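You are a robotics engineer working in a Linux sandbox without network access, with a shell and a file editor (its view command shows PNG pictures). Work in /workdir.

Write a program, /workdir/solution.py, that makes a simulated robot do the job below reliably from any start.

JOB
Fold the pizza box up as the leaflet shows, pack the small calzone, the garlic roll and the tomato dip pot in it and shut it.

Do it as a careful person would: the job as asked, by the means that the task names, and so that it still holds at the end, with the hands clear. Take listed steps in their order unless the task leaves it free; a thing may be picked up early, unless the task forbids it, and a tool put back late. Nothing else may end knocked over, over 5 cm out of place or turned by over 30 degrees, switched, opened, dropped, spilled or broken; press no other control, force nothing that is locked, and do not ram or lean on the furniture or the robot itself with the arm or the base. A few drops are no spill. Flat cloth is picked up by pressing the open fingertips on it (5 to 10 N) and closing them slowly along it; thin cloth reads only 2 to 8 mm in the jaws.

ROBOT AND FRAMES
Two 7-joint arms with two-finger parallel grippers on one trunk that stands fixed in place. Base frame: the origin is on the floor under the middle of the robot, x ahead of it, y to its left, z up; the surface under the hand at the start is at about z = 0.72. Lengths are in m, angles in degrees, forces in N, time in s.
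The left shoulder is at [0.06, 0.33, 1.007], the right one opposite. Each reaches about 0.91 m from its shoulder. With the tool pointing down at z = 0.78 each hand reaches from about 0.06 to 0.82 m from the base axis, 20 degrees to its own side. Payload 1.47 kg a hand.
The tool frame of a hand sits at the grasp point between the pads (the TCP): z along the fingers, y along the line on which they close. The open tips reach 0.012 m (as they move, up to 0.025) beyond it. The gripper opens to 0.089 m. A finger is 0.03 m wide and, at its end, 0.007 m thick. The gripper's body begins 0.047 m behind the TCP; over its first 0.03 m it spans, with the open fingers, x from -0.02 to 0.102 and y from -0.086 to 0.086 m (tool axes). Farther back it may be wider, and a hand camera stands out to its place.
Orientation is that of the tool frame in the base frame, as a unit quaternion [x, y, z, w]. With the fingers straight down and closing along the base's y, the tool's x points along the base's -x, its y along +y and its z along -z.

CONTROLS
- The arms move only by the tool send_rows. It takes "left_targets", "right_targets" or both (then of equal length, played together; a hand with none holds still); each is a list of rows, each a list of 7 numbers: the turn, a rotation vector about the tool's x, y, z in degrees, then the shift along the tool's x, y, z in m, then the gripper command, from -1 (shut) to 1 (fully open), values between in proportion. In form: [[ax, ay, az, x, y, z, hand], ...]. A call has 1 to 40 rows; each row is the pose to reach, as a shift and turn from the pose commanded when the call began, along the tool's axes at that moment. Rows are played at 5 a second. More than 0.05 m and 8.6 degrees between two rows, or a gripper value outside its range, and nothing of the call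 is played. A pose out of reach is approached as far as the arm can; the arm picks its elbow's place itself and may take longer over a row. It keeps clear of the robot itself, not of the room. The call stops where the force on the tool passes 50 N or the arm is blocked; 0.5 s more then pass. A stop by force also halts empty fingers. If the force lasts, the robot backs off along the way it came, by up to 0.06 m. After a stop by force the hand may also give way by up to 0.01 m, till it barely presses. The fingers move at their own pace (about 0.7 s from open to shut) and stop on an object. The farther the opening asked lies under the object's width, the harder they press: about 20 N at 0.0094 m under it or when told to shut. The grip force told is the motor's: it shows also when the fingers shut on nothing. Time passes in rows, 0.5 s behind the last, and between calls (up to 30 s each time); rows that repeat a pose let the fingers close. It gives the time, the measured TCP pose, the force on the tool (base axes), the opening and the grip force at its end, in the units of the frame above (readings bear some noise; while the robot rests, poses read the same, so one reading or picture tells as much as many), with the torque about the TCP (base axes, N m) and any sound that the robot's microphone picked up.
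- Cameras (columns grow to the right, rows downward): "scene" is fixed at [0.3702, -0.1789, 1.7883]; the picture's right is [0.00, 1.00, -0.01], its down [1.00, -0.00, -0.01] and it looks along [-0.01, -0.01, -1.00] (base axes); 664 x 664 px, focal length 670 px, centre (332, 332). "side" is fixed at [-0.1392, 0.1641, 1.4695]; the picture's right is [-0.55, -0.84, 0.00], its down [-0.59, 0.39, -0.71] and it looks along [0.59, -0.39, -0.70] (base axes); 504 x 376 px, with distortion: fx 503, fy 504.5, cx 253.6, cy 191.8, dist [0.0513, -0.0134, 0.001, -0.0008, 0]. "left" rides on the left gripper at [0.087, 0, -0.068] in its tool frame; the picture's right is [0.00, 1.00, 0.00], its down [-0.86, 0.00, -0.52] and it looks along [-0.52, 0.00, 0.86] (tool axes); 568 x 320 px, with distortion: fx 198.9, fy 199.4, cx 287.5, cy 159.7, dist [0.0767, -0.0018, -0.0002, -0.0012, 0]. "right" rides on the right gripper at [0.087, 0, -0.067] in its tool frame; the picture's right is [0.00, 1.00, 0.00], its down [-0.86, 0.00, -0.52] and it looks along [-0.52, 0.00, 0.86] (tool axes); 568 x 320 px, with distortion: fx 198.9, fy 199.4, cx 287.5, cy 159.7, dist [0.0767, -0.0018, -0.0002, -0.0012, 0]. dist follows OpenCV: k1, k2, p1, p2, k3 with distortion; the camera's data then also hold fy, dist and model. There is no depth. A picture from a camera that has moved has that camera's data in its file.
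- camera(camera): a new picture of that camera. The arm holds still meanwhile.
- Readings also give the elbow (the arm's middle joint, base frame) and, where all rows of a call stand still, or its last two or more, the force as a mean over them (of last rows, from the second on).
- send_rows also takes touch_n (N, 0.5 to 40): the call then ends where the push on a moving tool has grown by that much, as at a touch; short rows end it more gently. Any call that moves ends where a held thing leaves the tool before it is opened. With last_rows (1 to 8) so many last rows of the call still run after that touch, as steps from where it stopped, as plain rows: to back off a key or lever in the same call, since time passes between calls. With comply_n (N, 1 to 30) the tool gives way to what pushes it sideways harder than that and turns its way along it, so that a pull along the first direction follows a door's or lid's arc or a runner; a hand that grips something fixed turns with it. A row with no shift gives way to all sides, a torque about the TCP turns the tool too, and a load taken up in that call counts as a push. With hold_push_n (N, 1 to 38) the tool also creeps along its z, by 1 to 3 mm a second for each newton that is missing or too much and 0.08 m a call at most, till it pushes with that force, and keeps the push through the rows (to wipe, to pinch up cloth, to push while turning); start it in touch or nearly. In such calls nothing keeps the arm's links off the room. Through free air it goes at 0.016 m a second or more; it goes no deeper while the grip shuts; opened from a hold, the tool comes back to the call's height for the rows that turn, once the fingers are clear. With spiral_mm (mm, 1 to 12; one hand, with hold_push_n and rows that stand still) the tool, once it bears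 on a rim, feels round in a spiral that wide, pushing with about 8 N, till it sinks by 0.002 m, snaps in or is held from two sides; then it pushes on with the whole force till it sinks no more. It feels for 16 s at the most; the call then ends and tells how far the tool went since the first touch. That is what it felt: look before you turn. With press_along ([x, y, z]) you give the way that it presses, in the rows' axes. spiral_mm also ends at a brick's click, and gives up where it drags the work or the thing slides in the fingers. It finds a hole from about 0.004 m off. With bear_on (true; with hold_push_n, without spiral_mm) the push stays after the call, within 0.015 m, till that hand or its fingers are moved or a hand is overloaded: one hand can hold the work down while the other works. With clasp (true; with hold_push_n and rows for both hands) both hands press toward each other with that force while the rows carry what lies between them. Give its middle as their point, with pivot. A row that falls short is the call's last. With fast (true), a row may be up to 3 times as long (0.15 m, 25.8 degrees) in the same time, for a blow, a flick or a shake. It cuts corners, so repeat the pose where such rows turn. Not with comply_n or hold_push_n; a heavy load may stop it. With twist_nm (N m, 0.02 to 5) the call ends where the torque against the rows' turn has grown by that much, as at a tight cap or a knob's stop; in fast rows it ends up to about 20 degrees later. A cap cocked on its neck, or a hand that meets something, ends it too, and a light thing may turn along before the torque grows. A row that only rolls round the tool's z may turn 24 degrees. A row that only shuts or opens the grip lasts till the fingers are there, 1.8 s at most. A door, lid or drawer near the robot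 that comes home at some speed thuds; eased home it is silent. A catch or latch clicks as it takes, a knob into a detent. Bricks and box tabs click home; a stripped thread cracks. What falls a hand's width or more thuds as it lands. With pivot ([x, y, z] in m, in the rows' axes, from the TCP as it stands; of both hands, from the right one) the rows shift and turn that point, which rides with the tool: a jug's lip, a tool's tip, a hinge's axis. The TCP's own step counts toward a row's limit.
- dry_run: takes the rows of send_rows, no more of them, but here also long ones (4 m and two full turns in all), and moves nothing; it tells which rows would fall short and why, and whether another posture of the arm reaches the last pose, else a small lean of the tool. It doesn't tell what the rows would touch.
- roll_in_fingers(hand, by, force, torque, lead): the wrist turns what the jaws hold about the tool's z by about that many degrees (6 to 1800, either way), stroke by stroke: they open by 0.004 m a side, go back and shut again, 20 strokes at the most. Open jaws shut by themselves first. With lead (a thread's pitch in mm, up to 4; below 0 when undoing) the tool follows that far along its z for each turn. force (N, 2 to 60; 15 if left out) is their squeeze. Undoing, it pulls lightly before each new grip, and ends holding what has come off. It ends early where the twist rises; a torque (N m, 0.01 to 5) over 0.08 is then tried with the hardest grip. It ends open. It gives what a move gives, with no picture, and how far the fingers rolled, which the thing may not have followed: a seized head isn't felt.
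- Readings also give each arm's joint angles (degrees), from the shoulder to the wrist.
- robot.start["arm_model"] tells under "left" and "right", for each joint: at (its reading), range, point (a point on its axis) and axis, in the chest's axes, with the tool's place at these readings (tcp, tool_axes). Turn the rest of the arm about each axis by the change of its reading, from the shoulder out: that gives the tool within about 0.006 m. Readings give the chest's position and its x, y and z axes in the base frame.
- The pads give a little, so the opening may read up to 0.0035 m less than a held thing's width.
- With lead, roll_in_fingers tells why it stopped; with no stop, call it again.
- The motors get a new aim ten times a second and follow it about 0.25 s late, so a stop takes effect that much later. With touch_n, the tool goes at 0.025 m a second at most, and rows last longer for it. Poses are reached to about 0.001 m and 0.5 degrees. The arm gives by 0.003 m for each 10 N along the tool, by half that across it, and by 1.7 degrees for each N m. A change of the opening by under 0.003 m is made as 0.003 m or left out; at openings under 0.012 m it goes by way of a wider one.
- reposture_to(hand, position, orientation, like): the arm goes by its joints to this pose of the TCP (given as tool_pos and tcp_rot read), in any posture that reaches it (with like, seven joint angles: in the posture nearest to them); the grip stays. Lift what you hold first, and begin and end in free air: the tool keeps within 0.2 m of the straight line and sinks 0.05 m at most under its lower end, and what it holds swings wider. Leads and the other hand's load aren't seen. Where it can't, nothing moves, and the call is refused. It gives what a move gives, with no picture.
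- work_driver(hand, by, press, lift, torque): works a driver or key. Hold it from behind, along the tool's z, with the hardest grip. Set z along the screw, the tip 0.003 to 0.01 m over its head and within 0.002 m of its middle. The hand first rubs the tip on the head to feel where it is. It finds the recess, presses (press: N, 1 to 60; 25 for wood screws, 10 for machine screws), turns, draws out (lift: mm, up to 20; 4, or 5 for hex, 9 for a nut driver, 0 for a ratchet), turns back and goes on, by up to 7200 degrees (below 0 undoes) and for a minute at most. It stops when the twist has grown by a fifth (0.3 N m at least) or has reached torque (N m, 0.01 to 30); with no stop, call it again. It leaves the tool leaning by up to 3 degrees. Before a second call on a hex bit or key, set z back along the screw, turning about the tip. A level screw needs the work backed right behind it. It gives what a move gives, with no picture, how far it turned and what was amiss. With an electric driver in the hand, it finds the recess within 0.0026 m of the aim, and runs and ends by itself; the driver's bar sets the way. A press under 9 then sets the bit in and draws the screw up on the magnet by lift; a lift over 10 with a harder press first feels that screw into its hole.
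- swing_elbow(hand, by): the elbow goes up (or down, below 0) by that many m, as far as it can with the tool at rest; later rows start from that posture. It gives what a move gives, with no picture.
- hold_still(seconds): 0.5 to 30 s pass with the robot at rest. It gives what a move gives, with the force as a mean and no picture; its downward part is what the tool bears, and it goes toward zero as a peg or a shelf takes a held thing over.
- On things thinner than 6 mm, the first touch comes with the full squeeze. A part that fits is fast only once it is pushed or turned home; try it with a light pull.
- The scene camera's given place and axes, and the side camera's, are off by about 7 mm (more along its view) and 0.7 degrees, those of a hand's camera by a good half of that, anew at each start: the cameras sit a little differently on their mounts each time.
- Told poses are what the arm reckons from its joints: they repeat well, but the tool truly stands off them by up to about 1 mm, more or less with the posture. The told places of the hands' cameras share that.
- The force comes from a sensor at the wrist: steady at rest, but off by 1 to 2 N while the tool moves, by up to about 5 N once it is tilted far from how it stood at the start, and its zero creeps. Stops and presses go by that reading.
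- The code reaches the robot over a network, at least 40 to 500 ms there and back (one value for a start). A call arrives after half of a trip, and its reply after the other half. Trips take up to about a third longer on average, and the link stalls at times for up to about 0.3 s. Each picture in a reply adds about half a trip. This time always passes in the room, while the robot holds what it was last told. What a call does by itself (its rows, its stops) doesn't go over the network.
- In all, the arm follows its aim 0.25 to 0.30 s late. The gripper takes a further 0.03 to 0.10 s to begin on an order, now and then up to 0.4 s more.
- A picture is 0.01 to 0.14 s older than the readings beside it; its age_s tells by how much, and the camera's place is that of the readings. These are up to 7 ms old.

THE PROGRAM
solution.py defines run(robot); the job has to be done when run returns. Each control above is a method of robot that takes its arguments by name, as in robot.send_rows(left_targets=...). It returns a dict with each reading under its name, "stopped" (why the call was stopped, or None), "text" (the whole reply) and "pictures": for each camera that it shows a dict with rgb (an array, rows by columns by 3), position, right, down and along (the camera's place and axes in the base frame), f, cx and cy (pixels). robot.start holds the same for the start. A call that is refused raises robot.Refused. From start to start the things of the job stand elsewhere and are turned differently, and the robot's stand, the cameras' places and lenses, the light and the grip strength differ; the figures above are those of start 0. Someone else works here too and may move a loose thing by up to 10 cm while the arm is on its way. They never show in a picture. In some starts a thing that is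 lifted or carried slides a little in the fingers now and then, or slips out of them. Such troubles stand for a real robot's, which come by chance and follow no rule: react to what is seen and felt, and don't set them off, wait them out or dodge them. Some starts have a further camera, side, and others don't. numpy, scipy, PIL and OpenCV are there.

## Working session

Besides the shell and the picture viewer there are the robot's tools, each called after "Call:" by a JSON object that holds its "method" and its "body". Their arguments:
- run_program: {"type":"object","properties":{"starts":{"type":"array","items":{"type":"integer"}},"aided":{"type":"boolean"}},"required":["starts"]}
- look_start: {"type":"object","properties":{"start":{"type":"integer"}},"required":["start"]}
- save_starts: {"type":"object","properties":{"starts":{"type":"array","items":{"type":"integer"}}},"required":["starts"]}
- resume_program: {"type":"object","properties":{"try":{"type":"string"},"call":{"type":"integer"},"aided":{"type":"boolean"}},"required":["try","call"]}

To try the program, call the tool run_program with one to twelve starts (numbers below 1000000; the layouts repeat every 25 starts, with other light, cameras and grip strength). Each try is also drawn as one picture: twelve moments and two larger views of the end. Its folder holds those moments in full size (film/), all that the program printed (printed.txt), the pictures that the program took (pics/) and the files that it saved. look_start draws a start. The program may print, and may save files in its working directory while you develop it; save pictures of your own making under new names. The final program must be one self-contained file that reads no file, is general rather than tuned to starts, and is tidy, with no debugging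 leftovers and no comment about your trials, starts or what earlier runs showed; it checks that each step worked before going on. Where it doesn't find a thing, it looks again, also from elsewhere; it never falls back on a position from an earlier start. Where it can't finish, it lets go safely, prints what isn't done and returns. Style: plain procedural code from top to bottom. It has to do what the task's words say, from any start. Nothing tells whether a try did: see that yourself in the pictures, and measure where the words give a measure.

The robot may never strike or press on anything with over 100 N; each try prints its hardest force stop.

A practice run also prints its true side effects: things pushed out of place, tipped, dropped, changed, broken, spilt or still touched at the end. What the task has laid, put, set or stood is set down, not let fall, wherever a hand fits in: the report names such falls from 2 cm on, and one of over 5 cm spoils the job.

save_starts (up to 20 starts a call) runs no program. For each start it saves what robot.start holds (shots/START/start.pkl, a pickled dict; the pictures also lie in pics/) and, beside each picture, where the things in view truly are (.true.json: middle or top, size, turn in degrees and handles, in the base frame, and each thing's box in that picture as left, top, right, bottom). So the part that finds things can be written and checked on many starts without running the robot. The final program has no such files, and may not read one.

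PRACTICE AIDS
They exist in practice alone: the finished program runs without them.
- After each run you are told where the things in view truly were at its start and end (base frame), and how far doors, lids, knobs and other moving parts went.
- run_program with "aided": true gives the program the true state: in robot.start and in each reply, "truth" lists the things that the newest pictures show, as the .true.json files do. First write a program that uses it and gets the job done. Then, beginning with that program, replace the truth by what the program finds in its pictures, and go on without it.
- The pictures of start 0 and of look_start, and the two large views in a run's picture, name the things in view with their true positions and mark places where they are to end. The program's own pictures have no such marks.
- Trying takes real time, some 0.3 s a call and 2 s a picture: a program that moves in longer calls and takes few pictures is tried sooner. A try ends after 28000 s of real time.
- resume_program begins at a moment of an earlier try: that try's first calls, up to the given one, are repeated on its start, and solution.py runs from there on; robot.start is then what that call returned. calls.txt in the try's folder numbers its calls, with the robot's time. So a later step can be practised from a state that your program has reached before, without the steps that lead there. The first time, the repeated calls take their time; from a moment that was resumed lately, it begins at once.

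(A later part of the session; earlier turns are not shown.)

```bash
cd /workdir; cat src/x/e7.py; cat src/zdev.py
```

```text
def run(robot):
    begin(robot)
    st = pickle.loads(b'\x80\x04\x95\x07\x06\x00\x00\x00\x00\x00\x00}\x94(\x8c\x08carrying\x94\x89\x8c\x06locked\x94\x89\x8c\x06clicks\x94K\x00\x8c\x04food\x94}\x94\x8c\x07release\x94}\x94\x8c\x03box\x94\x8c\x16numpy._core.multiarray\x94\x8c\x0c_reconstruct\x94\x93\x94\x8c\x05numpy\x94\x8c\x07ndarray\x94\x93\x94K\x00\x85\x94C\x01b\x94\x87\x94R\x94(K\x01K\x03\x85\x94h\x0c\x8c\x05dtype\x94\x93\x94\x8c\x02f8\x94\x89\x88\x87\x94R\x94(K\x03\x8c\x01<\x94NNNJ\xff\xff\xff\xffJ\xff\xff\xff\xffK\x00t\x94b\x89C\x18\xd9m\x8bkK\xbc\xd9?j\x02e\x16\x87\x98\xca\xbf\x80\xfc\xb8\xea\xda\xde0\xc0\x94t\x94b\x8c\x05folds\x94}\x94(\x8c\x04base\x94G\x00\x00\x00\x00\x00\x00\x00\x00\x8c\x05front\x94G\x00\x00\x00\x00\x00\x00\x00\x00\x8c\x03top\x94G\x00\x00\x00\x00\x00\x00\x00\x00\x8c\x05inner\x94G\x00\x00\x00\x00\x00\x00\x00\x00\x8c\x04back\x94G\x00\x00\x00\x00\x00\x00\x00\x00\x8c\x03lid\x94G\x00\x00\x00\x00\x00\x00\x00\x00\x8c\x04flap\x94G\x00\x00\x00\x00\x00\x00\x00\x00\x8c\x08far wall\x94G\x00\x00\x00\x00\x00\x00\x00\x00\x8c\rfar front ear\x94G\x00\x00\x00\x00\x00\x00\x00\x00\x8c\x0cfar back ear\x94G\x00\x00\x00\x00\x00\x00\x00\x00\x8c\x07far tab\x94G\x00\x00\x00\x00\x00\x00\x00\x00\x8c\x08far wing\x94G\x00\x00\x00\x00\x00\x00\x00\x00\x8c\tnear wall\x94G\x00\x00\x00\x00\x00\x00\x00\x00\x8c\x0enear front ear\x94G\x00\x00\x00\x00\x00\x00\x00\x00\x8c\rnear back ear\x94G\x00\x00\x00\x00\x00\x00\x00\x00\x8c\x08near tab\x94G\x00\x00\x00\x00\x00\x00\x00\x00\x8c\tnear wing\x94G\x00\x00\x00\x00\x00\x00\x00\x00u\x8c\x05mount\x94}\x94(\x8c\x05scene\x94h\x0bh\x0eK\x00\x85\x94h\x10\x87\x94R\x94(K\x01K\x06\x85\x94h\x18\x89C0\x7fG;\xa9\xdb\x89b?\xe3\xf7=I\x18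,`\xbf\x03\x86\xfe\xcc\x9f\x00x?\xde\x16K\xcd\xc5\xe4\xb7\xbfi\x0eL\xa1_g\xe4\xbfO\xc8\xfb\xc9O\xfe\xdb?\x94t\x94b\x8c\x04left\x94h\x0bh\x0eK\x00\x85\x94h\x10\x87\x94R\x94(K\x01K\x06\x85\x94h\x18\x89C0\x986\xf92Q\x1fi\xbf\xec(<\x87X\x87>?\xfbG\xbc\x8d+\x9cy?\x13\xfd+\x1a\xcb\x15}?<\xd9Y\xaa?\x9b\xc9?\xad,\x82\x831\xfee?\x94t\x94b\x8c\x05right\x94h\x0bh\x0eK\x00\x85\x94h\x10\x87\x94R\x94(K\x01K\x06\x85\x94h\x18\x89C0\x11\xc3L\xe2#\xd1Z\xbf{\xf9\xe9rr\x1ab\xbfJ\xacj\x15\xd1Up?\x90L\x81pul\xd9\xbf\xdb\x8e\x81\x88v\x94\xd4\xbf\xb9/2<\xe9\x83\xea\xbf\x94t\x94buh9h\x0bh\x0eK\x00\x85\x94h\x10\x87\x94R\x94(K\x01K\x03\x85\x94h\x18\x89C\x18\xd5x\xe9&1\x08\xe0?\x8f\xe4\xf2\x1f\xd2o\x9f?7\x89A`\xe5\xd0\xf0?\x94t\x94b\x8c!scipy.spatial.transform._rotation\x94\x8c\x08Rotation\x94\x93\x94)\x81\x94h\x0bh\x0eK\x00\x85\x94h\x10\x87\x94R\x94(K\x01K\x01K\x04\x86\x94h\x15\x8c\x02f8\x94\x89\x88\x87\x94R\x94(K\x03h\x19NNNJ\xff\xff\xff\xffJ\xff\xff\xff\xffK\x00t\x94b\x89C \x00\x00\x00\x00\x00\x00\xf0?\x00\x00\x00\x00\x00\x00\x00\x00\x00\x00\x00\x00\x00\x00\x00\x00\x07\\\x143&\xa6\x91<\x94t\x94b\x88\x86\x94bG?\xb6\xbb\x98\xc7\xe2\x82A\x87\x94h@h\x0bh\x0eK\x00\x85\x94h\x10\x87\x94R\x94(K\x01K\x03\x85\x94h\x18\x89C\x180L\xa6\nF%\xd5?t\xb5\x15\xfb\xcb\xee\xd1\xbf\xd3\xbc\xe3\x14\x1d\xc9\xf0?\x94t\x94bhO)\x81\x94h\x0bh\x0eK\x00\x85\x94h\x10\x87\x94R\x94(K\x01K\x01K\x04\x86\x94hW\x89C \x07\\\x143&\xa6\x91<\x00\x00\x00\x00\x00\x00\xf0?\x07\\\x143&\xa6\x91<H]\x8a\x85\xcew39\x94t\x94b\x88\x86\x94bG?\xb6\xbb\x98\xc7\xe2\x82A\x87\x94\x8c\x05light\x94h9\x86\x94h\x0bh\x0eK\x00\x85\x94h\x10\x87\x94R\x94(K\x01K\x02\x85\x94h\x18\x89C\x10\x00\x00\x00\x000\xce\xa6\xbf03333D\x8a\xbf\x94t\x94bh\t\x8c\x06scalar\x94\x93\x94h\x15\x8c\x02f4\x94\x89\x88\x87\x94R\x94(K\x03h\x19NNNJ\xff\xff\xff\xffJ\xff\xff\xff\xffK\x00t\x94bC\x04\xcc\xcc\x9fB\x94\x86\x94R\x94\x86\x94hlh@\x86\x94h\x0bh\x0eK\x00\x85\x94h\x10\x87\x94R\x94(K\x01K\x02\x85\x94h\x18\x89C\x10\x00\x00\x00\x00\x90\xa8\xa3\xbf\xa0\x99\x99\x99\x99W}?\x94t\x94bhuhxC\x04\xecQ\x94B\x94\x86\x94R\x94\x86\x94hlh2\x86\x94h\x0bh\x0eK\x00\x85\x94h\x10\x87\x94R\x94(K\x01K\x02\x85\x94h\x18\x89C\x10\x00\x00\x00\x00\x98\x98\xa0?\x98\x99\x99\x99a\xa4\x96\xbf\x94t\x94bhuhxC\x04\x85\xebaB\x94\x86\x94R\x94\x86\x94\x8c\x04edge\x94huhWC\x08\r\xd7\xa3p=\n\xc7?\x94\x86\x94R\x94\x8c\x04wall\x94huhWC\x08\xff\xff\xff\<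 truncated 1121101 characters >=\n\xd7\xef?\xa8G\xe1z\x14\xae\xdf\xbf\xde\xa3p=\n\xd7\xef?V\x8f\xc2\xf5(\\\xdf\xbf\xde\xa3p=\n\xd7\xef?\x04\xd7\xa3p=\n\xdf\xbf\xde\xa3p=\n\xd7\xef?\xb2\x1e\x85\xebQ\xb8\xde\xbf\xde\xa3p=\n\xd7\xef?`fffff\xde\xbf\xde\xa3p=\n\xd7\xef?\x0e\xaeG\xe1z\x14\xde\xbf\xde\xa3p=\n\xd7\xef?\xbc\xf5(\\\x8f\xc2\xdd\xbf\xde\xa3p=\n\xd7\xef?j=\n\xd7\xa3p\xdd\xbf\xde\xa3p=\n\xd7\xef?\x18\x85\xebQ\xb8\x1e\xdd\xbf\xde\xa3p=\n\xd7\xef?\xc6\xcc\xcc\xcc\xcc\xcc\xdc\xbf\xde\xa3p=\n\xd7\xef?t\x14\xaeG\xe1z\xdc\xbf\xde\xa3p=\n\xd7\xef?"\\\x8f\xc2\xf5(\xdc\xbf\xde\xa3p=\n\xd7\xef?\xd0\xa3p=\n\xd7\xdb\xbf\xde\xa3p=\n\xd7\xef?~\xebQ\xb8\x1e\x85\xdb\xbf\xde\xa3p=\n\xd7\xef?,33333\xdb\xbf\xde\xa3p=\n\xd7\xef?\xdaz\x14\xaeG\xe1\xda\xbf\xde\xa3p=\n\xd7\xef?\x88\xc2\xf5(\\\x8f\xda\xbf\xde\xa3p=\n\xd7\xef?6\n\xd7\xa3p=\xda\xbf\xde\xa3p=\n\xd7\xef?\xe4Q\xb8\x1e\x85\xeb\xd9\xbf\xde\xa3p=\n\xd7\xef?\x92\x99\x99\x99\x99\x99\xd9\xbf\xde\xa3p=\n\xd7\xef?@\xe1z\x14\xaeG\xd9\xbf\xde\xa3p=\n\xd7\xef?\xee(\\\x8f\xc2\xf5\xd8\xbf\xde\xa3p=\n\xd7\xef?\x9cp=\n\xd7\xa3\xd8\xbf\xde\xa3p=\n\xd7\xef?J\xb8\x1e\x85\xebQ\xd8\xbf\xde\xa3p=\n\xd7\xef?\xf8\xff\xff\xff\xff\xff\xd7\xbf\xde\xa3p=\n\xd7\xef?\xa6G\xe1z\x14\xae\xd7\xbf\xde\xa3p=\n\xd7\xef?T\x8f\xc2\xf5(\\\xd7\xbf\xde\xa3p=\n\xd7\xef?\x02\xd7\xa3p=\n\xd7\xbf\xde\xa3p=\n\xd7\xef?\xb0\x1e\x85\xebQ\xb8\xd6\xbf\xde\xa3p=\n\xd7\xef?^fffff\xd6\xbf\xde\xa3p=\n\xd7\xef?\x0c\xaeG\xe1z\x14\xd6\xbf\xde\xa3p=\n\xd7\xef?\xba\xf5(\\\x8f\xc2\xd5\xbf\xde\xa3p=\n\xd7\xef?h=\n\xd7\xa3p\xd5\xbf\xde\xa3p=\n\xd7\xef?\x16\x85\xebQ\xb8\x1e\xd5\xbf\xde\xa3p=\n\xd7\xef?\xc4\xcc\xcc\xcc\xcc\xcc\xd4\xbf\xde\xa3p=\n\xd7\xef?r\x14\xaeG\xe1z\xd4\xbf\xde\xa3p=\n\xd7\xef? \\\x8f\xc2\xf5(\xd4\xbf\xde\xa3p=\n\xd7\xef?\xce\xa3p=\n\xd7\xd3\xbf\xde\xa3p=\n\xd7\xef?|\xebQ\xb8\x1e\x85\xd3\xbf\xde\xa3p=\n\xd7\xef?*33333\xd3\xbf\xde\xa3p=\n\xd7\xef?H\x8f\xc2\xf5(\\\xcf\xbf\xde\xa3p=\n\xd7\xef?\xa4\x1e\x85\xebQ\xb8\xce\xbf\xde\xa3p=\n\xd7\xef?\x00\xaeG\xe1z\x14\xce\xbf\xde\xa3p=\n\xd7\xef?\\=\n\xd7\xa3p\xcd\xbf\xde\xa3p=\n\xd7\xef?\xb8\xcc\xcc\xcc\xcc\xcc\xcc\xbf\xde\xa3p=\n\xd7\xef?\x14\\\x8f\xc2\xf5(\xcc\xbf\xde\xa3p=\n\xd7\xef?p\xebQ\xb8\x1e\x85\xcb\xbf\xde\xa3p=\n\xd7\xef?\xccz\x14\xaeG\xe1\xca\xbf\xde\xa3p=\n\xd7\xef?\xd0\xff\xff\xff\xff\xff\xbf\xbf\xde\xa3p=\n\xd7\xef?\x88\x1e\x85\xebQ\xb8\xbe\xbf\xde\xa3p=\n\xd7\xef?@=\n\xd7\xa3p\xbd\xbf\xde\xa3p=\n\xd7\xef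?\xf8[\x8f\xc2\xf5(\xbc\xbf\xde\xa3p=\n\xd7\xef?\xb0z\x14\xaeG\xe1\xba\xbf\xde\xa3p=\n\xd7\xef?h\x99\x99\x99\x99\x99\xb9\xbf\xde\xa3p=\n\xd7\xef? \xb8\x1e\x85\xebQ\xb8\xbf\xde\xa3p=\n\xd7\xef?\xd8\xd6\xa3p=\n\xb7\xbf\xde\xa3p=\n\xd7\xef?\x90\xf5(\\\x8f\xc2\xb5\xbf\xde\xa3p=\n\xd7\xef?H\x14\xaeG\xe1z\xb4\xbf\xde\xa3p=\n\xd7\xef?\x0033333\xb3\xbf\xde\xa3p=\n\xd7\xef?\xb8Q\xb8\x1e\x85\xeb\xb1\xbf\xde\xa3p=\n\xd7\xef?pp=\n\xd7\xa3\xb0\xbf\xde\xa3p=\n\xd7\xef?P\x1e\x85\xebQ\xb8\xae\xbf\xde\xa3p=\n\xd7\xef?\xc0[\x8f\xc2\xf5(\xac\xbf\xde\xa3p=\n\xd7\xef?\xa0\xd6\xa3p=\n\xa7\xbf\xde\xa3p=\n\xd7\xef?\x10\x14\xaeG\xe1z\xa4\xbf\xde\xa3p=\n\xd7\xef?\x80Q\xb8\x1e\x85\xeb\xa1\xbf\xde\xa3p=\n\xd7\xef?\xe0\x1d\x85\xebQ\xb8\x9e\xbf\xde\xa3p=\n\xd7\xef?\xc0\x98\x99\x99\x99\x99\x99\xbf\xde\xa3p=\n\xd7\xef?\xa0\x13\xaeG\xe1z\x94\xbf\xde\xa3p=\n\xd7\xef?\x00\x1d\x85\xebQ\xb8\x8e\xbf\xde\xa3p=\n\xd7\xef?\xc0\x12\xaeG\xe1z\x84\xbf\xde\xa3p=\n\xd7\xef?\x00\x11\xaeG\xe1zt\xbf\xde\xa3p=\n\xd7\xef?\x00\x00\x00\x00\x00\x00\xcc<\xde\xa3p=\n\xd7\xef?\x00\x18\xaeG\xe1zt?\xde\xa3p=\n\xd7\xef?@\x16\xaeG\xe1z\x84?\xde\xa3p=\n\xd7\xef?\x80 \x85\xebQ\xb8\x8e?\xde\xa3p=\n\xd7\xef?`\x15\xaeG\xe1z\x94?\xde\xa3p=\n\xd7\xef?\x80\x9a\x99\x99\x99\x99\x99?\xde\xa3p=\n\xd7\xef?\xa0\x1f\x85\xebQ\xb8\x9e?\xde\xa3p=\n\xd7\xef?`R\xb8\x1e\x85\xeb\xa1?\xde\xa3p=\n\xd7\xef?\xf0\x14\xaeG\xe1z\xa4?\xde\xa3p=\n\xd7\xef?\x80\xd7\xa3p=\n\xa7?\xde\xa3p=\n\xd7\xef?\x10\x9a\x99\x99\x99\x99\xa9?\xde\xa3p=\n\xd7\xef?\xa0\\\x8f\xc2\xf5(\xac?\xde\xa3p=\n\xd7\xef?0\x1f\x85\xebQ\xb8\xae?\xde\xa3p=\n\xd7\xef?\xe0p=\n\xd7\xa3\xb0?\xde\xa3p=\n\xd7\xef?p33333\xb3?\xde\xa3p=\n\xd7\xef?\xb8\x14\xaeG\xe1z\xb4?\xde\xa3p=\n\xd7\xef?\x00\xf6(\\\x8f\xc2\xb5?\xde\xa3p=\n\xd7\xef?H\xd7\xa3p=\n\xb7?\xde\xa3p=\n\xd7\xef?\x90\xb8\x1e\x85\xebQ\xb8?\xde\xa3p=\n\xd7\xef?\xd8\x99\x99\x99\x99\x99\xb9?\xde\xa3p=\n\xd7\xef?\x18{\x14\xaeG\xe1\xba?\xde\xa3p=\n\xd7\xef?h\\\x8f\xc2\xf5(\xbc?\xde\xa3p=\n\xd7\xef?\xb8=\n\xd7\xa3p\xbd?\xde\xa3p=\n\xd7\xef?\xf8\x1e\x85\xebQ\xb8\xbe?\xde\xa3p=\n\xd7\xef?\x1c\x00\x00\x00\x00\x00\xc0?\xde\xa3p=\n\xd7\xef?\xc4p=\n\xd7\xa3\xc0?\xde\xa3p=\n\xd7\xef?l\xe1z\x14\xaeG\xc1?\xde\xa3p=\n\xd7\xef?\x0cR\xb8\x1e\x85\xeb\xc1?\xde\xa3p=\n\xd7\xef?\xac\xc2\xf5(\\\x8f\xc2?\xde\xa3p=\n\xd7\xef?T33333\xc3?\xde\xa3p=\n\xd7\xef?\xfc\xa3p=\n\xd7\xc3?\xde\xa3p=\n\xd7\xef?\x9c\x14\xaeG\xe1z\xc4?\xde\xa3p=\n\xd7\xef?<\x85\xebQ\xb8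\x1e\xc5?\xde\xa3p=\n\xd7\xef?\xe4\xf5(\\\x8f\xc2\xc5?\xde\xa3p=\n\xd7\xef?\x8cfffff\xc6?\xde\xa3p=\n\xd7\xef?,\xd7\xa3p=\n\xc7?\xde\xa3p=\n\xd7\xef?\xccG\xe1z\x14\xae\xc7?\xde\xa3p=\n\xd7\xef?t\xb8\x1e\x85\xebQ\xc8?\xde\xa3p=\n\xd7\xef?\x1c)\\\x8f\xc2\xf5\xc8?\xde\xa3p=\n\xd7\xef?\xbc\x99\x99\x99\x99\x99\xc9?\xde\xa3p=\n\xd7\xef?\\\n\xd7\xa3p=\xca?\xde\xa3p=\n\xd7\xef?\x04{\x14\xaeG\xe1\xca?\xde\xa3p=\n\xd7\xef?\xac\xebQ\xb8\x1e\x85\xcb?\xde\xa3p=\n\xd7\xef?L\\\x8f\xc2\xf5(\xcc?\xde\xa3p=\n\xd7\xef?\xec\xcc\xcc\xcc\xcc\xcc\xcc?\xde\xa3p=\n\xd7\xef?\x94=\n\xd7\xa3p\xcd?\xde\xa3p=\n\xd7\xef?<\xaeG\xe1z\x14\xce?\xde\xa3p=\n\xd7\xef?\xdc\x1e\x85\xebQ\xb8\xce?\xde\xa3p=\n\xd7\xef?|\x8f\xc2\xf5(\\\xcf?\xde\xa3p=\n\xd7\xef?\x12\x00\x00\x00\x00\x00\xd0?\xde\xa3p=\n\xd7\xef?f\xb8\x1e\x85\xebQ\xd0?\xde\xa3p=\n\xd7\xef?\xb6p=\n\xd7\xa3\xd0?\xde\xa3p=\n\xd7\xef?\x06)\\\x8f\xc2\xf5\xd0?\xde\xa3p=\n\xd7\xef?Z\xe1z\x14\xaeG\xd1?\xde\xa3p=\n\xd7\xef?\xae\x99\x99\x99\x99\x99\xd1?\xde\xa3p=\n\xd7\xef?\xfeQ\xb8\x1e\x85\xeb\xd1?\xde\xa3p=\n\xd7\xef?N\n\xd7\xa3p=\xd2?\xde\xa3p=\n\xd7\xef?\xa2\xc2\xf5(\\\x8f\xd2?\xde\xa3p=\n\xd7\xef?\xf6z\x14\xaeG\xe1\xd2?\xde\xa3p=\n\xd7\xef?F33333\xd3?\xde\xa3p=\n\xd7\xef?\x96\xebQ\xb8\x1e\x85\xd3?\xde\xa3p=\n\xd7\xef?\xea\xa3p=\n\xd7\xd3?\xde\xa3p=\n\xd7\xef?>\\\x8f\xc2\xf5(\xd4?\xde\xa3p=\n\xd7\xef?\x8e\x14\xaeG\xe1z\xd4?\xde\xa3p=\n\xd7\xef?\xde\xcc\xcc\xcc\xcc\xcc\xd4?\xde\xa3p=\n\xd7\xef?2\x85\xebQ\xb8\x1e\xd5?\xde\xa3p=\n\xd7\xef?\x86=\n\xd7\xa3p\xd5?\xde\xa3p=\n\xd7\xef?\xd6\xf5(\\\x8f\xc2\xd5?\xde\xa3p=\n\xd7\xef?&\xaeG\xe1z\x14\xd6?\xde\xa3p=\n\xd7\xef?zfffff\xd6?\xde\xa3p=\n\xd7\xef?\xce\x1e\x85\xebQ\xb8\xd6?\xde\xa3p=\n\xd7\xef?\x1e\xd7\xa3p=\n\xd7?\xde\xa3p=\n\xd7\xef?n\x8f\xc2\xf5(\\\xd7?\xde\xa3p=\n\xd7\xef?\xc2G\xe1z\x14\xae\xd7?\xde\xa3p=\n\xd7\xef?\x16\x00\x00\x00\x00\x00\xd8?\xde\xa3p=\n\xd7\xef?f\xb8\x1e\x85\xebQ\xd8?\xde\xa3p=\n\xd7\xef?\xb6p=\n\xd7\xa3\xd8?\xde\xa3p=\n\xd7\xef?\n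)\\\x8f\xc2\xf5\xd8?\xde\xa3p=\n\xd7\xef?^\xe1z\x14\xaeG\xd9?\xde\xa3p=\n\xd7\xef?\xae\x99\x99\x99\x99\x99\xd9?\xde\xa3p=\n\xd7\xef?\xfeQ\xb8\x1e\x85\xeb\xd9?\xde\xa3p=\n\xd7\xef?R\n\xd7\xa3p=\xda?\xde\xa3p=\n\xd7\xef?\xa6\xc2\xf5(\\\x8f\xda?\xde\xa3p=\n\xd7\xef?\xf6z\x14\xaeG\xe1\xda?\xde\xa3p=\n\xd7\xef?F33333\xdb?\xde\xa3p=\n\xd7\xef?\x9a\xebQ\xb8\x1e\x85\xdb?\xde\xa3p=\n\xd7\xef?\xee\xa3p=\n\xd7\xdb?\xde\xa3p=\n\xd7\xef?>\\\x8f\xc2\xf5(\xdc?\xde\xa3p=\n\xd7\xef?\x8e\x14\xaeG\xe1z\xdc?\x95\x06\x00\x00\x00\x00\x00\x00\x00\x94t\x94bu.')
    keep = {h: S[h] for h in SIDE}
    S.update(st); S.update(keep); choose_place()
    S['home'], S['lane'] = max(S["edge"] + 0.12, 0.438), min(S["board"] - 0.135, S["wall"] + 0.66)
    S.update(box=np.array([0.438, -0.085, 0.0]), locked=True)
    S['folds'].update(LOCKED); S['folds'].update({'far wing': 96, 'near wing': 98, 'far back ear': 88, 'near back ear': 88, 'back': 32, 'lid': -1, 'flap': 59})
    D['call'] = 716
    S['food'] = {'calzone': np.array([.437, -.129, 0, CARD]), 'garlic roll': np.array([.399, -.046, 0, .012]), 'dip pot': np.array([.513, .165, 0, .012])}
    find_food('calzone'); locate(); S['food box'] = S['box']
    for name in ('garlic roll', 'dip pot'):
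        pack(name, -1)
    shut_lid()
    print('done')


# ======== development overlay
import pickle, sys, traceback, time
from scipy.optimize import least_squares
np.set_printoptions(precision=4, suppress=True, linewidth=200)
T = {}; LAST = {}; D = {'call': 0, 'seen': set(), 'shots': [], 'elbow': 0, 'fmax': 0, 'err': [0, 0, 0]}; LOG = open('log.txt', 'w')
TN = {'front': 'front wall', 'top': 'wall top', 'inner': 'inner wall', 'back': 'back wall', 'lid': 'lid', 'flap': 'lid flap'}
for a, b in (('far', 'left'), ('near', 'right')):
    TN.update({a + ' wall': b + ' side', a + ' front ear': b + ' front ear', a + ' back ear': b + ' back ear', a + ' wing': b + ' lid wing'})
PIV = {'front': (0, .1066), 'back': (0, -.1065), 'far wall': (.1015, 0), 'near wall': (-.1015, 0), 'top': (0, .1547), 'inner': (0, .1613), 'lid': (0, -.1545), 'flap': (0, -.358)}
def log(*a): print(D['call'], *a, file=LOG, flush=True)
def print(*a, **k):
    if 'file' not in k: log('PRINT', *a); a = (D['call'], *a)
    __import__('builtins').print(*a, **k)
def short(n): return ''.join(w[0] for w in n.replace('wing','W').split()) if ' ' in n else n
def tfolds(): return {**{n: T.get('pizza box ' + t, {}).get('now', 0) for n, t in TN.items()}, 'far tab': 0, 'near tab': 0, 'base': 0}
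def angles():
    f = tfolds(); ch = [n for n in f if abs(f[n] - LAST.get(n, 0)) > .9]; LAST.update({n: f[n] for n in ch})
    return ' '.join(f'{short(n)}={f[n]:.0f}' for n in ch)
def tbox():
    folds = tfolds(); b = T['pizza box']; box = np.array([*b['centre'][:2], wrap(b['yaw'] - 180)])
    use = [n for n in PIV if 'pizza box ' + TN[n] in D['seen']]; w = 1 if 'pizza box' in D['seen'] else .001
    def res(p):
        fr = panel_frames(p, folds); r = [w * (p[2] - box[2]) * .001, *(w * (p[:2] - box[:2]))]
        for n in use: r += list((fr[n][0] @ [*PIV[n], .0015] + fr[n][1] - T['pizza box ' + TN[n]]['pivot'])[:2])
        return np.array(r) * 1000
    return least_squares(res, box, x_scale=[.001, .001, .1]).x
def caller():
    st = [f for f in traceback.extract_stack()[:-2] if f.name not in ('call', 'move', 'move_hands', 'dwell', '<listcomp>')]
    return st[-2].name + '>' + st[-1].name
class Spy:
    def __init__(self, robot): self.r = robot; self.start = robot.start; self.Refused = robot.Refused; self.note(robot.start)
    def note(self, r):
        for x in r.get('truth') or []: T[x['name']] = x; D['seen'].add(x['name'])
    def __getattr__(self, name):
        def call(**k):
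            D['call'] += 1
            if name != 'camera': D['seen'] = set()
            r = getattr(self.r, name)(**k)
            if name != 'hold_still': self.note(r)
            if name == 'camera':
                p = r['pictures'][k['camera']]
                D['shots'].append(dict(name=k['camera'], call=D['call'], pic={**p, 'rgb': cv2.imencode('.jpg', np.ascontiguousarray(p['rgb']), [1, 97, cv2.IMWRITE_JPEG_SAMPLING_FACTOR, cv2.IMWRITE_JPEG_SAMPLING_FACTOR_444])[1]},
                                       reply={a: b for a, b in S['reply'].items() if a not in ('pictures', 'text', 'truth', 'arm_model')}))
                return r
            if name == 'dry_run': return r
            old, S['reply'] = S['reply'], r; s = ''
            for h in SIDE:
                F = force(h); D['fmax'] = max(D['fmax'], np.linalg.norm(F))
                if h + '_targets' in k or k.get('hand') == h or abs(F).max() > 4:
                    s += f" {h[0]}{'*' if h + '_targets' in k else ''}{(tip_place(h) * 1000).round(1)} F{F.round(1)} w{r[h + '_width'] * 1000:.1f}" + (f" g{r[h + '_finger_force']:.1f}" if r[h + '_finger_force'] > .3 else '')
                    if 'travel' in caller() or 'elbow' in caller() or 'fold_ear' in caller(): s += f" j{np.round(r[h + '_joint angles']).astype(int)}"
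            S['reply'] = old; D['elbow'] = min(D['elbow'], r['right_elbow'][1])
            log(caller(), s, angles())
            for l in r['text'].split('\n'):
                if not l.startswith(('stops so far', 'time_s', 'left_', 'right_', 'chest', 'left joints', 'right joints', 'truth', 'taken')) and 'changed by as much' not in l and 'hardest press' not in l: log('   !', l[:230])
            return r
        return call
def state(): return {k: v for k, v in S.items() if k not in ('robot', 'reply')}
_locate, _fit, _survey = locate, fit_box, survey
def fit_box(*a, **k):
    r = _fit(*a, **k); D['fits'].append(round(float(r[0]), 2)); return r
def judged(fn, tag):
    def inner(*a):
        before = pickle.dumps(state()); D['shots'] = []; D['fits'] = []; t = time.process_time()
        try: return fn(*a)
        finally:
            rec = dict(args=a, before=pickle.loads(before), after=state(), shots=D['shots'], T=dict(T), seen=set(D['seen']))
            s = ''
            if 'pizza box' in T:
                tb, tf = tbox(), tfolds(); e = (S['box'] - tb) * [1000, 1000, 1]; rec.update(box=tb, folds=tf)
                s = f'err{e.round(1)} ' + ' '.join(f'{short(n)}:{S["folds"][n]:.0f}/{tf[n]:.0f}' for n in TN if abs(S['folds'][n] - tf[n]) > 2.5 or n in a)
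                D['err'] = np.maximum(D['err'], abs(e))
            else: s = ' '.join(f'{short(n)}:{S["folds"][n]:.0f}' for n in a)
            log('  ' + tag, S['box'].round(3), D['fits'], s, f'{time.process_time() - t:.1f}s')
            pickle.dump(rec, open(f"L{D['call']:04d}.pkl", 'wb'))
    return inner
locate, survey = judged(_locate, 'LOCATE'), judged(_survey, 'SURVEY')
def staged(step):
    def inner():
        pickle.dump(dict(S=state(), call=D['call'], T=T), open(f'state_{step.__name__}.pkl', 'wb')); log('=====', step.__name__)
        D.update(elbow=0, fmax=0, err=[0, 0, 0]); n = D['call']
        try: step()
        finally:
            ch = tfolds() if T else S['folds']
            log('#####', f"{n} {step.__name__[-10:]} {S['box'].round(3)} e{np.round(D['err'], 1)} el{D['elbow'] - S.get('wall', 0):.2f}",
                  ' '.join(f'{short(k)}={ch[k]:.0f}' for k in TN if abs(ch[k] - D.get('shown', {}).get(k, 0)) > 2)); D['shown'] = dict(ch)
    return inner
_begin = begin
def begin(robot):
    global STEPS
    spy = Spy(robot); _begin(spy)
    names = [s.__name__ for s, _ in STEPS]
    if RESUME:
        st = pickle.loads(RESUME); S.update(st['S']); D['call'] = st['call']; T.update({**st['T'], **T}); D['shown'] = tfolds()
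    STEPS = [(staged(s), w) for s, w in STEPS[names.index(FIRST) if FIRST else 0: names.index(LASTSTEP) + 1 if LASTSTEP else None]]
_spot = spot_food
def spot_food(view, name, around, reach, support):
    r = _spot(view, name, around, reach, support); s = ''
    t = T.get({'calzone': 'small calzone', 'dip pot': 'tomato dip pot'}.get(name, name))
    if t: s = f"err{((np.array(r[1:3]) - t['centre'][:2]) * 1000).round(0)} z{t['centre'][2] - TABLE_Z:.3f} yaw{t['yaw']} tilt{t.get('tilt')}"
    log('  SPOT', name, f'{r[0]:.2f}', np.round(r[1:], 3), support, s)
    if D['shots']: pickle.dump(dict(name=name, around=around, reach=reach, support=support, shot=D['shots'][-1], S=state(), T=dict(T)), open(f"F{D['call']:04d}.pkl", 'wb'))
    return r
```

```bash
cd /workdir; sed -n 400,520p src/p5_fold.py; cat src/p8_run.py
```

```text
def lid_place(angle, along, outside=0.0):
    """A point of the lid (box frame) when the lid has come `angle` round from lying open."""
    wall, lid = flat(angle - max(min(angle * 0.35, 16), angle - 90)), flat(angle)
    hinge = np.array([0, -0.1065 - 0.048 * wall[0], 0.0015 + 0.048 * wall[1]])
    return hinge + along * np.array([0, -lid[0], lid[1]]) + outside * np.array([0, -lid[1], -lid[0]])


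def flap_grip(angle, opening):
    return tip_pose(lid_place(angle, 0.2005, -0.016), hand_turn(0, angle + 12, 90), 0.003)[:2] + (opening,)


def lid_push(y, z, lean):
    """The leading corners of the half-open fingertips, which lean back from the lid."""
    return tip_pose([0, y, z], hand_turn(-90, lean, -90), 0.05, x=-HALF_FINGER)


def lift_lid():
    """Lifts the lid by its flap, which starts the back wall's crease, and lets it down again."""
    pos, rot, opening = flap_grip(0, 0.07)
    move("right", [(pos + UP * 0.05, rot, opening)])
    move("right", [flap_grip(0, 0.07)], 0.02)
    move("right", [flap_grip(0, opening) for opening in [*np.arange(0.064, 0, -0.006), 0.0, 0.0, 0.0]])
    if S["reply"]["right_width"] < 0.0015:
        raise Trouble("the lid's flap is not in the fingers")
    move("right", [flap_grip(a, 0.0) for a in range(5, 56, 5)], 0.02)
    dwell(4)
    move("right", [flap_grip(a, 0.0) for a in range(50, 14, -5)] + [flap_grip(15, 0.07)] * 3, 0.02)
    move("right", [(S["right"][0] + S["right"][1].apply([0, 0, -0.05]), *S["right"][1:])], 0.02)


def push_back_wall_up():
    """Pushes the lid up from its far edge, then lower down until the back wall stands."""
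    def arc(angle, back=0.0, up=0.0):
        c, s, _ = flat(angle) * 0.253
        return lid_push(-0.1065 - c - back, max(s - np.interp(angle, [15, 40], [0.025, 0.04]), 0.008) + up, 0)
    travel("right", arc(6, 0.03, 0.08))
    move("right", [arc(6, 0.03)], 0.02)
    move("right", [arc(a) for a in range(12, 62, 4)] + [lid_push(*place) for place in (
        (-0.2135, 0.18, 0), (-0.18, 0.185, 20), (-0.162, 0.15, 36), (-0.14, 0.066, 40), (-0.105, 0.067, 40))], 0.01)
    dwell(5)
    move("right", [lid_push(*place) for place in ((-0.15, 0.06, 40), (-0.2, 0.07, 30), (-0.32, 0.1, 0))], 0.01)


def raise_lid():
    for _ in range(3):
        try:
            make_room(*FLAPS["flap"][6:])
            travel("right", tip_pose([0, -0.38, 0.2], hand_turn(0), 0.07))
            hold_down("left", (0, 0.045), 22)
            if S["folds"]["back"] + S["folds"]["lid"] < 6:
                lift_lid()
            S["folds"].update(back=38, lid=0)
            push_back_wall_up()
            withdraw()
            locate("back")
        except Trouble as trouble:
            recover(trouble, "back")
        if S["folds"]["back"] > 22:
            return
    raise Trouble("the back wall does not stay up")


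# ---------------------------------------------------------------- the job


def begin(robot):
    S.update(robot=robot, reply=robot.start, carrying=False, locked=False, clicks=0, food={}, release={},
             box=np.zeros(3), folds={name: 0.0 for name in PANELS},
             mount={camera: np.zeros(6) for camera in ("scene", *SIDE)})
    for hand in SIDE:
        S[hand] = (*measured(hand), robot.start[hand + "_width"])


def find_box():
    survey()
    choose_place()
    for hand in SIDE:
        stand_by(hand)


def fold_side_walls():
    fold_flap("near wall")
    fold_flap("far wall")


def fold_ears():
    for name in EARS:
        fold_ear(name)


def raise_front_wall():
    fold_flap("front")


def fold_lid_edges():
    S["home"], S["lane"] = max(S["edge"] + 0.12, 0.438), min(S["board"] - 0.135, S["wall"] + 0.66)
    for name in ("far wing", "near wing", "flap"):
        fold_flap(name)


STEPS = [(find_box, "find the box"), (fold_side_walls, "fold the side walls up"), (fold_ears, "fold the ears in"),
         (raise_front_wall, "fold the front wall up"), (lock_front_wall, "roll the inner wall into its slots"),
         (fold_lid_edges, "fold the lid's wings and flap up"), (raise_lid, "raise the back wall and the lid"),
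         (pack_food, "pack the food"), (shut_lid, "shut the lid")]


def give_up():
    """Sets down what is held and takes the hands clear."""
    try:
        release_food()
        withdraw()
    except (Trouble, S["robot"].Refused) as trouble:
        print("The hands are not clear:", trouble)


def run(robot):
    begin(robot)
    for number, (step, _) in enumerate(STEPS):
        try:
            step()
        except Exception as trouble:
            print(f"Stopped: {trouble}. Not done:", "; ".join(what for _, what in STEPS[number:]))
            give_up()
            return
    print("The box is folded, packed and shut.")
```

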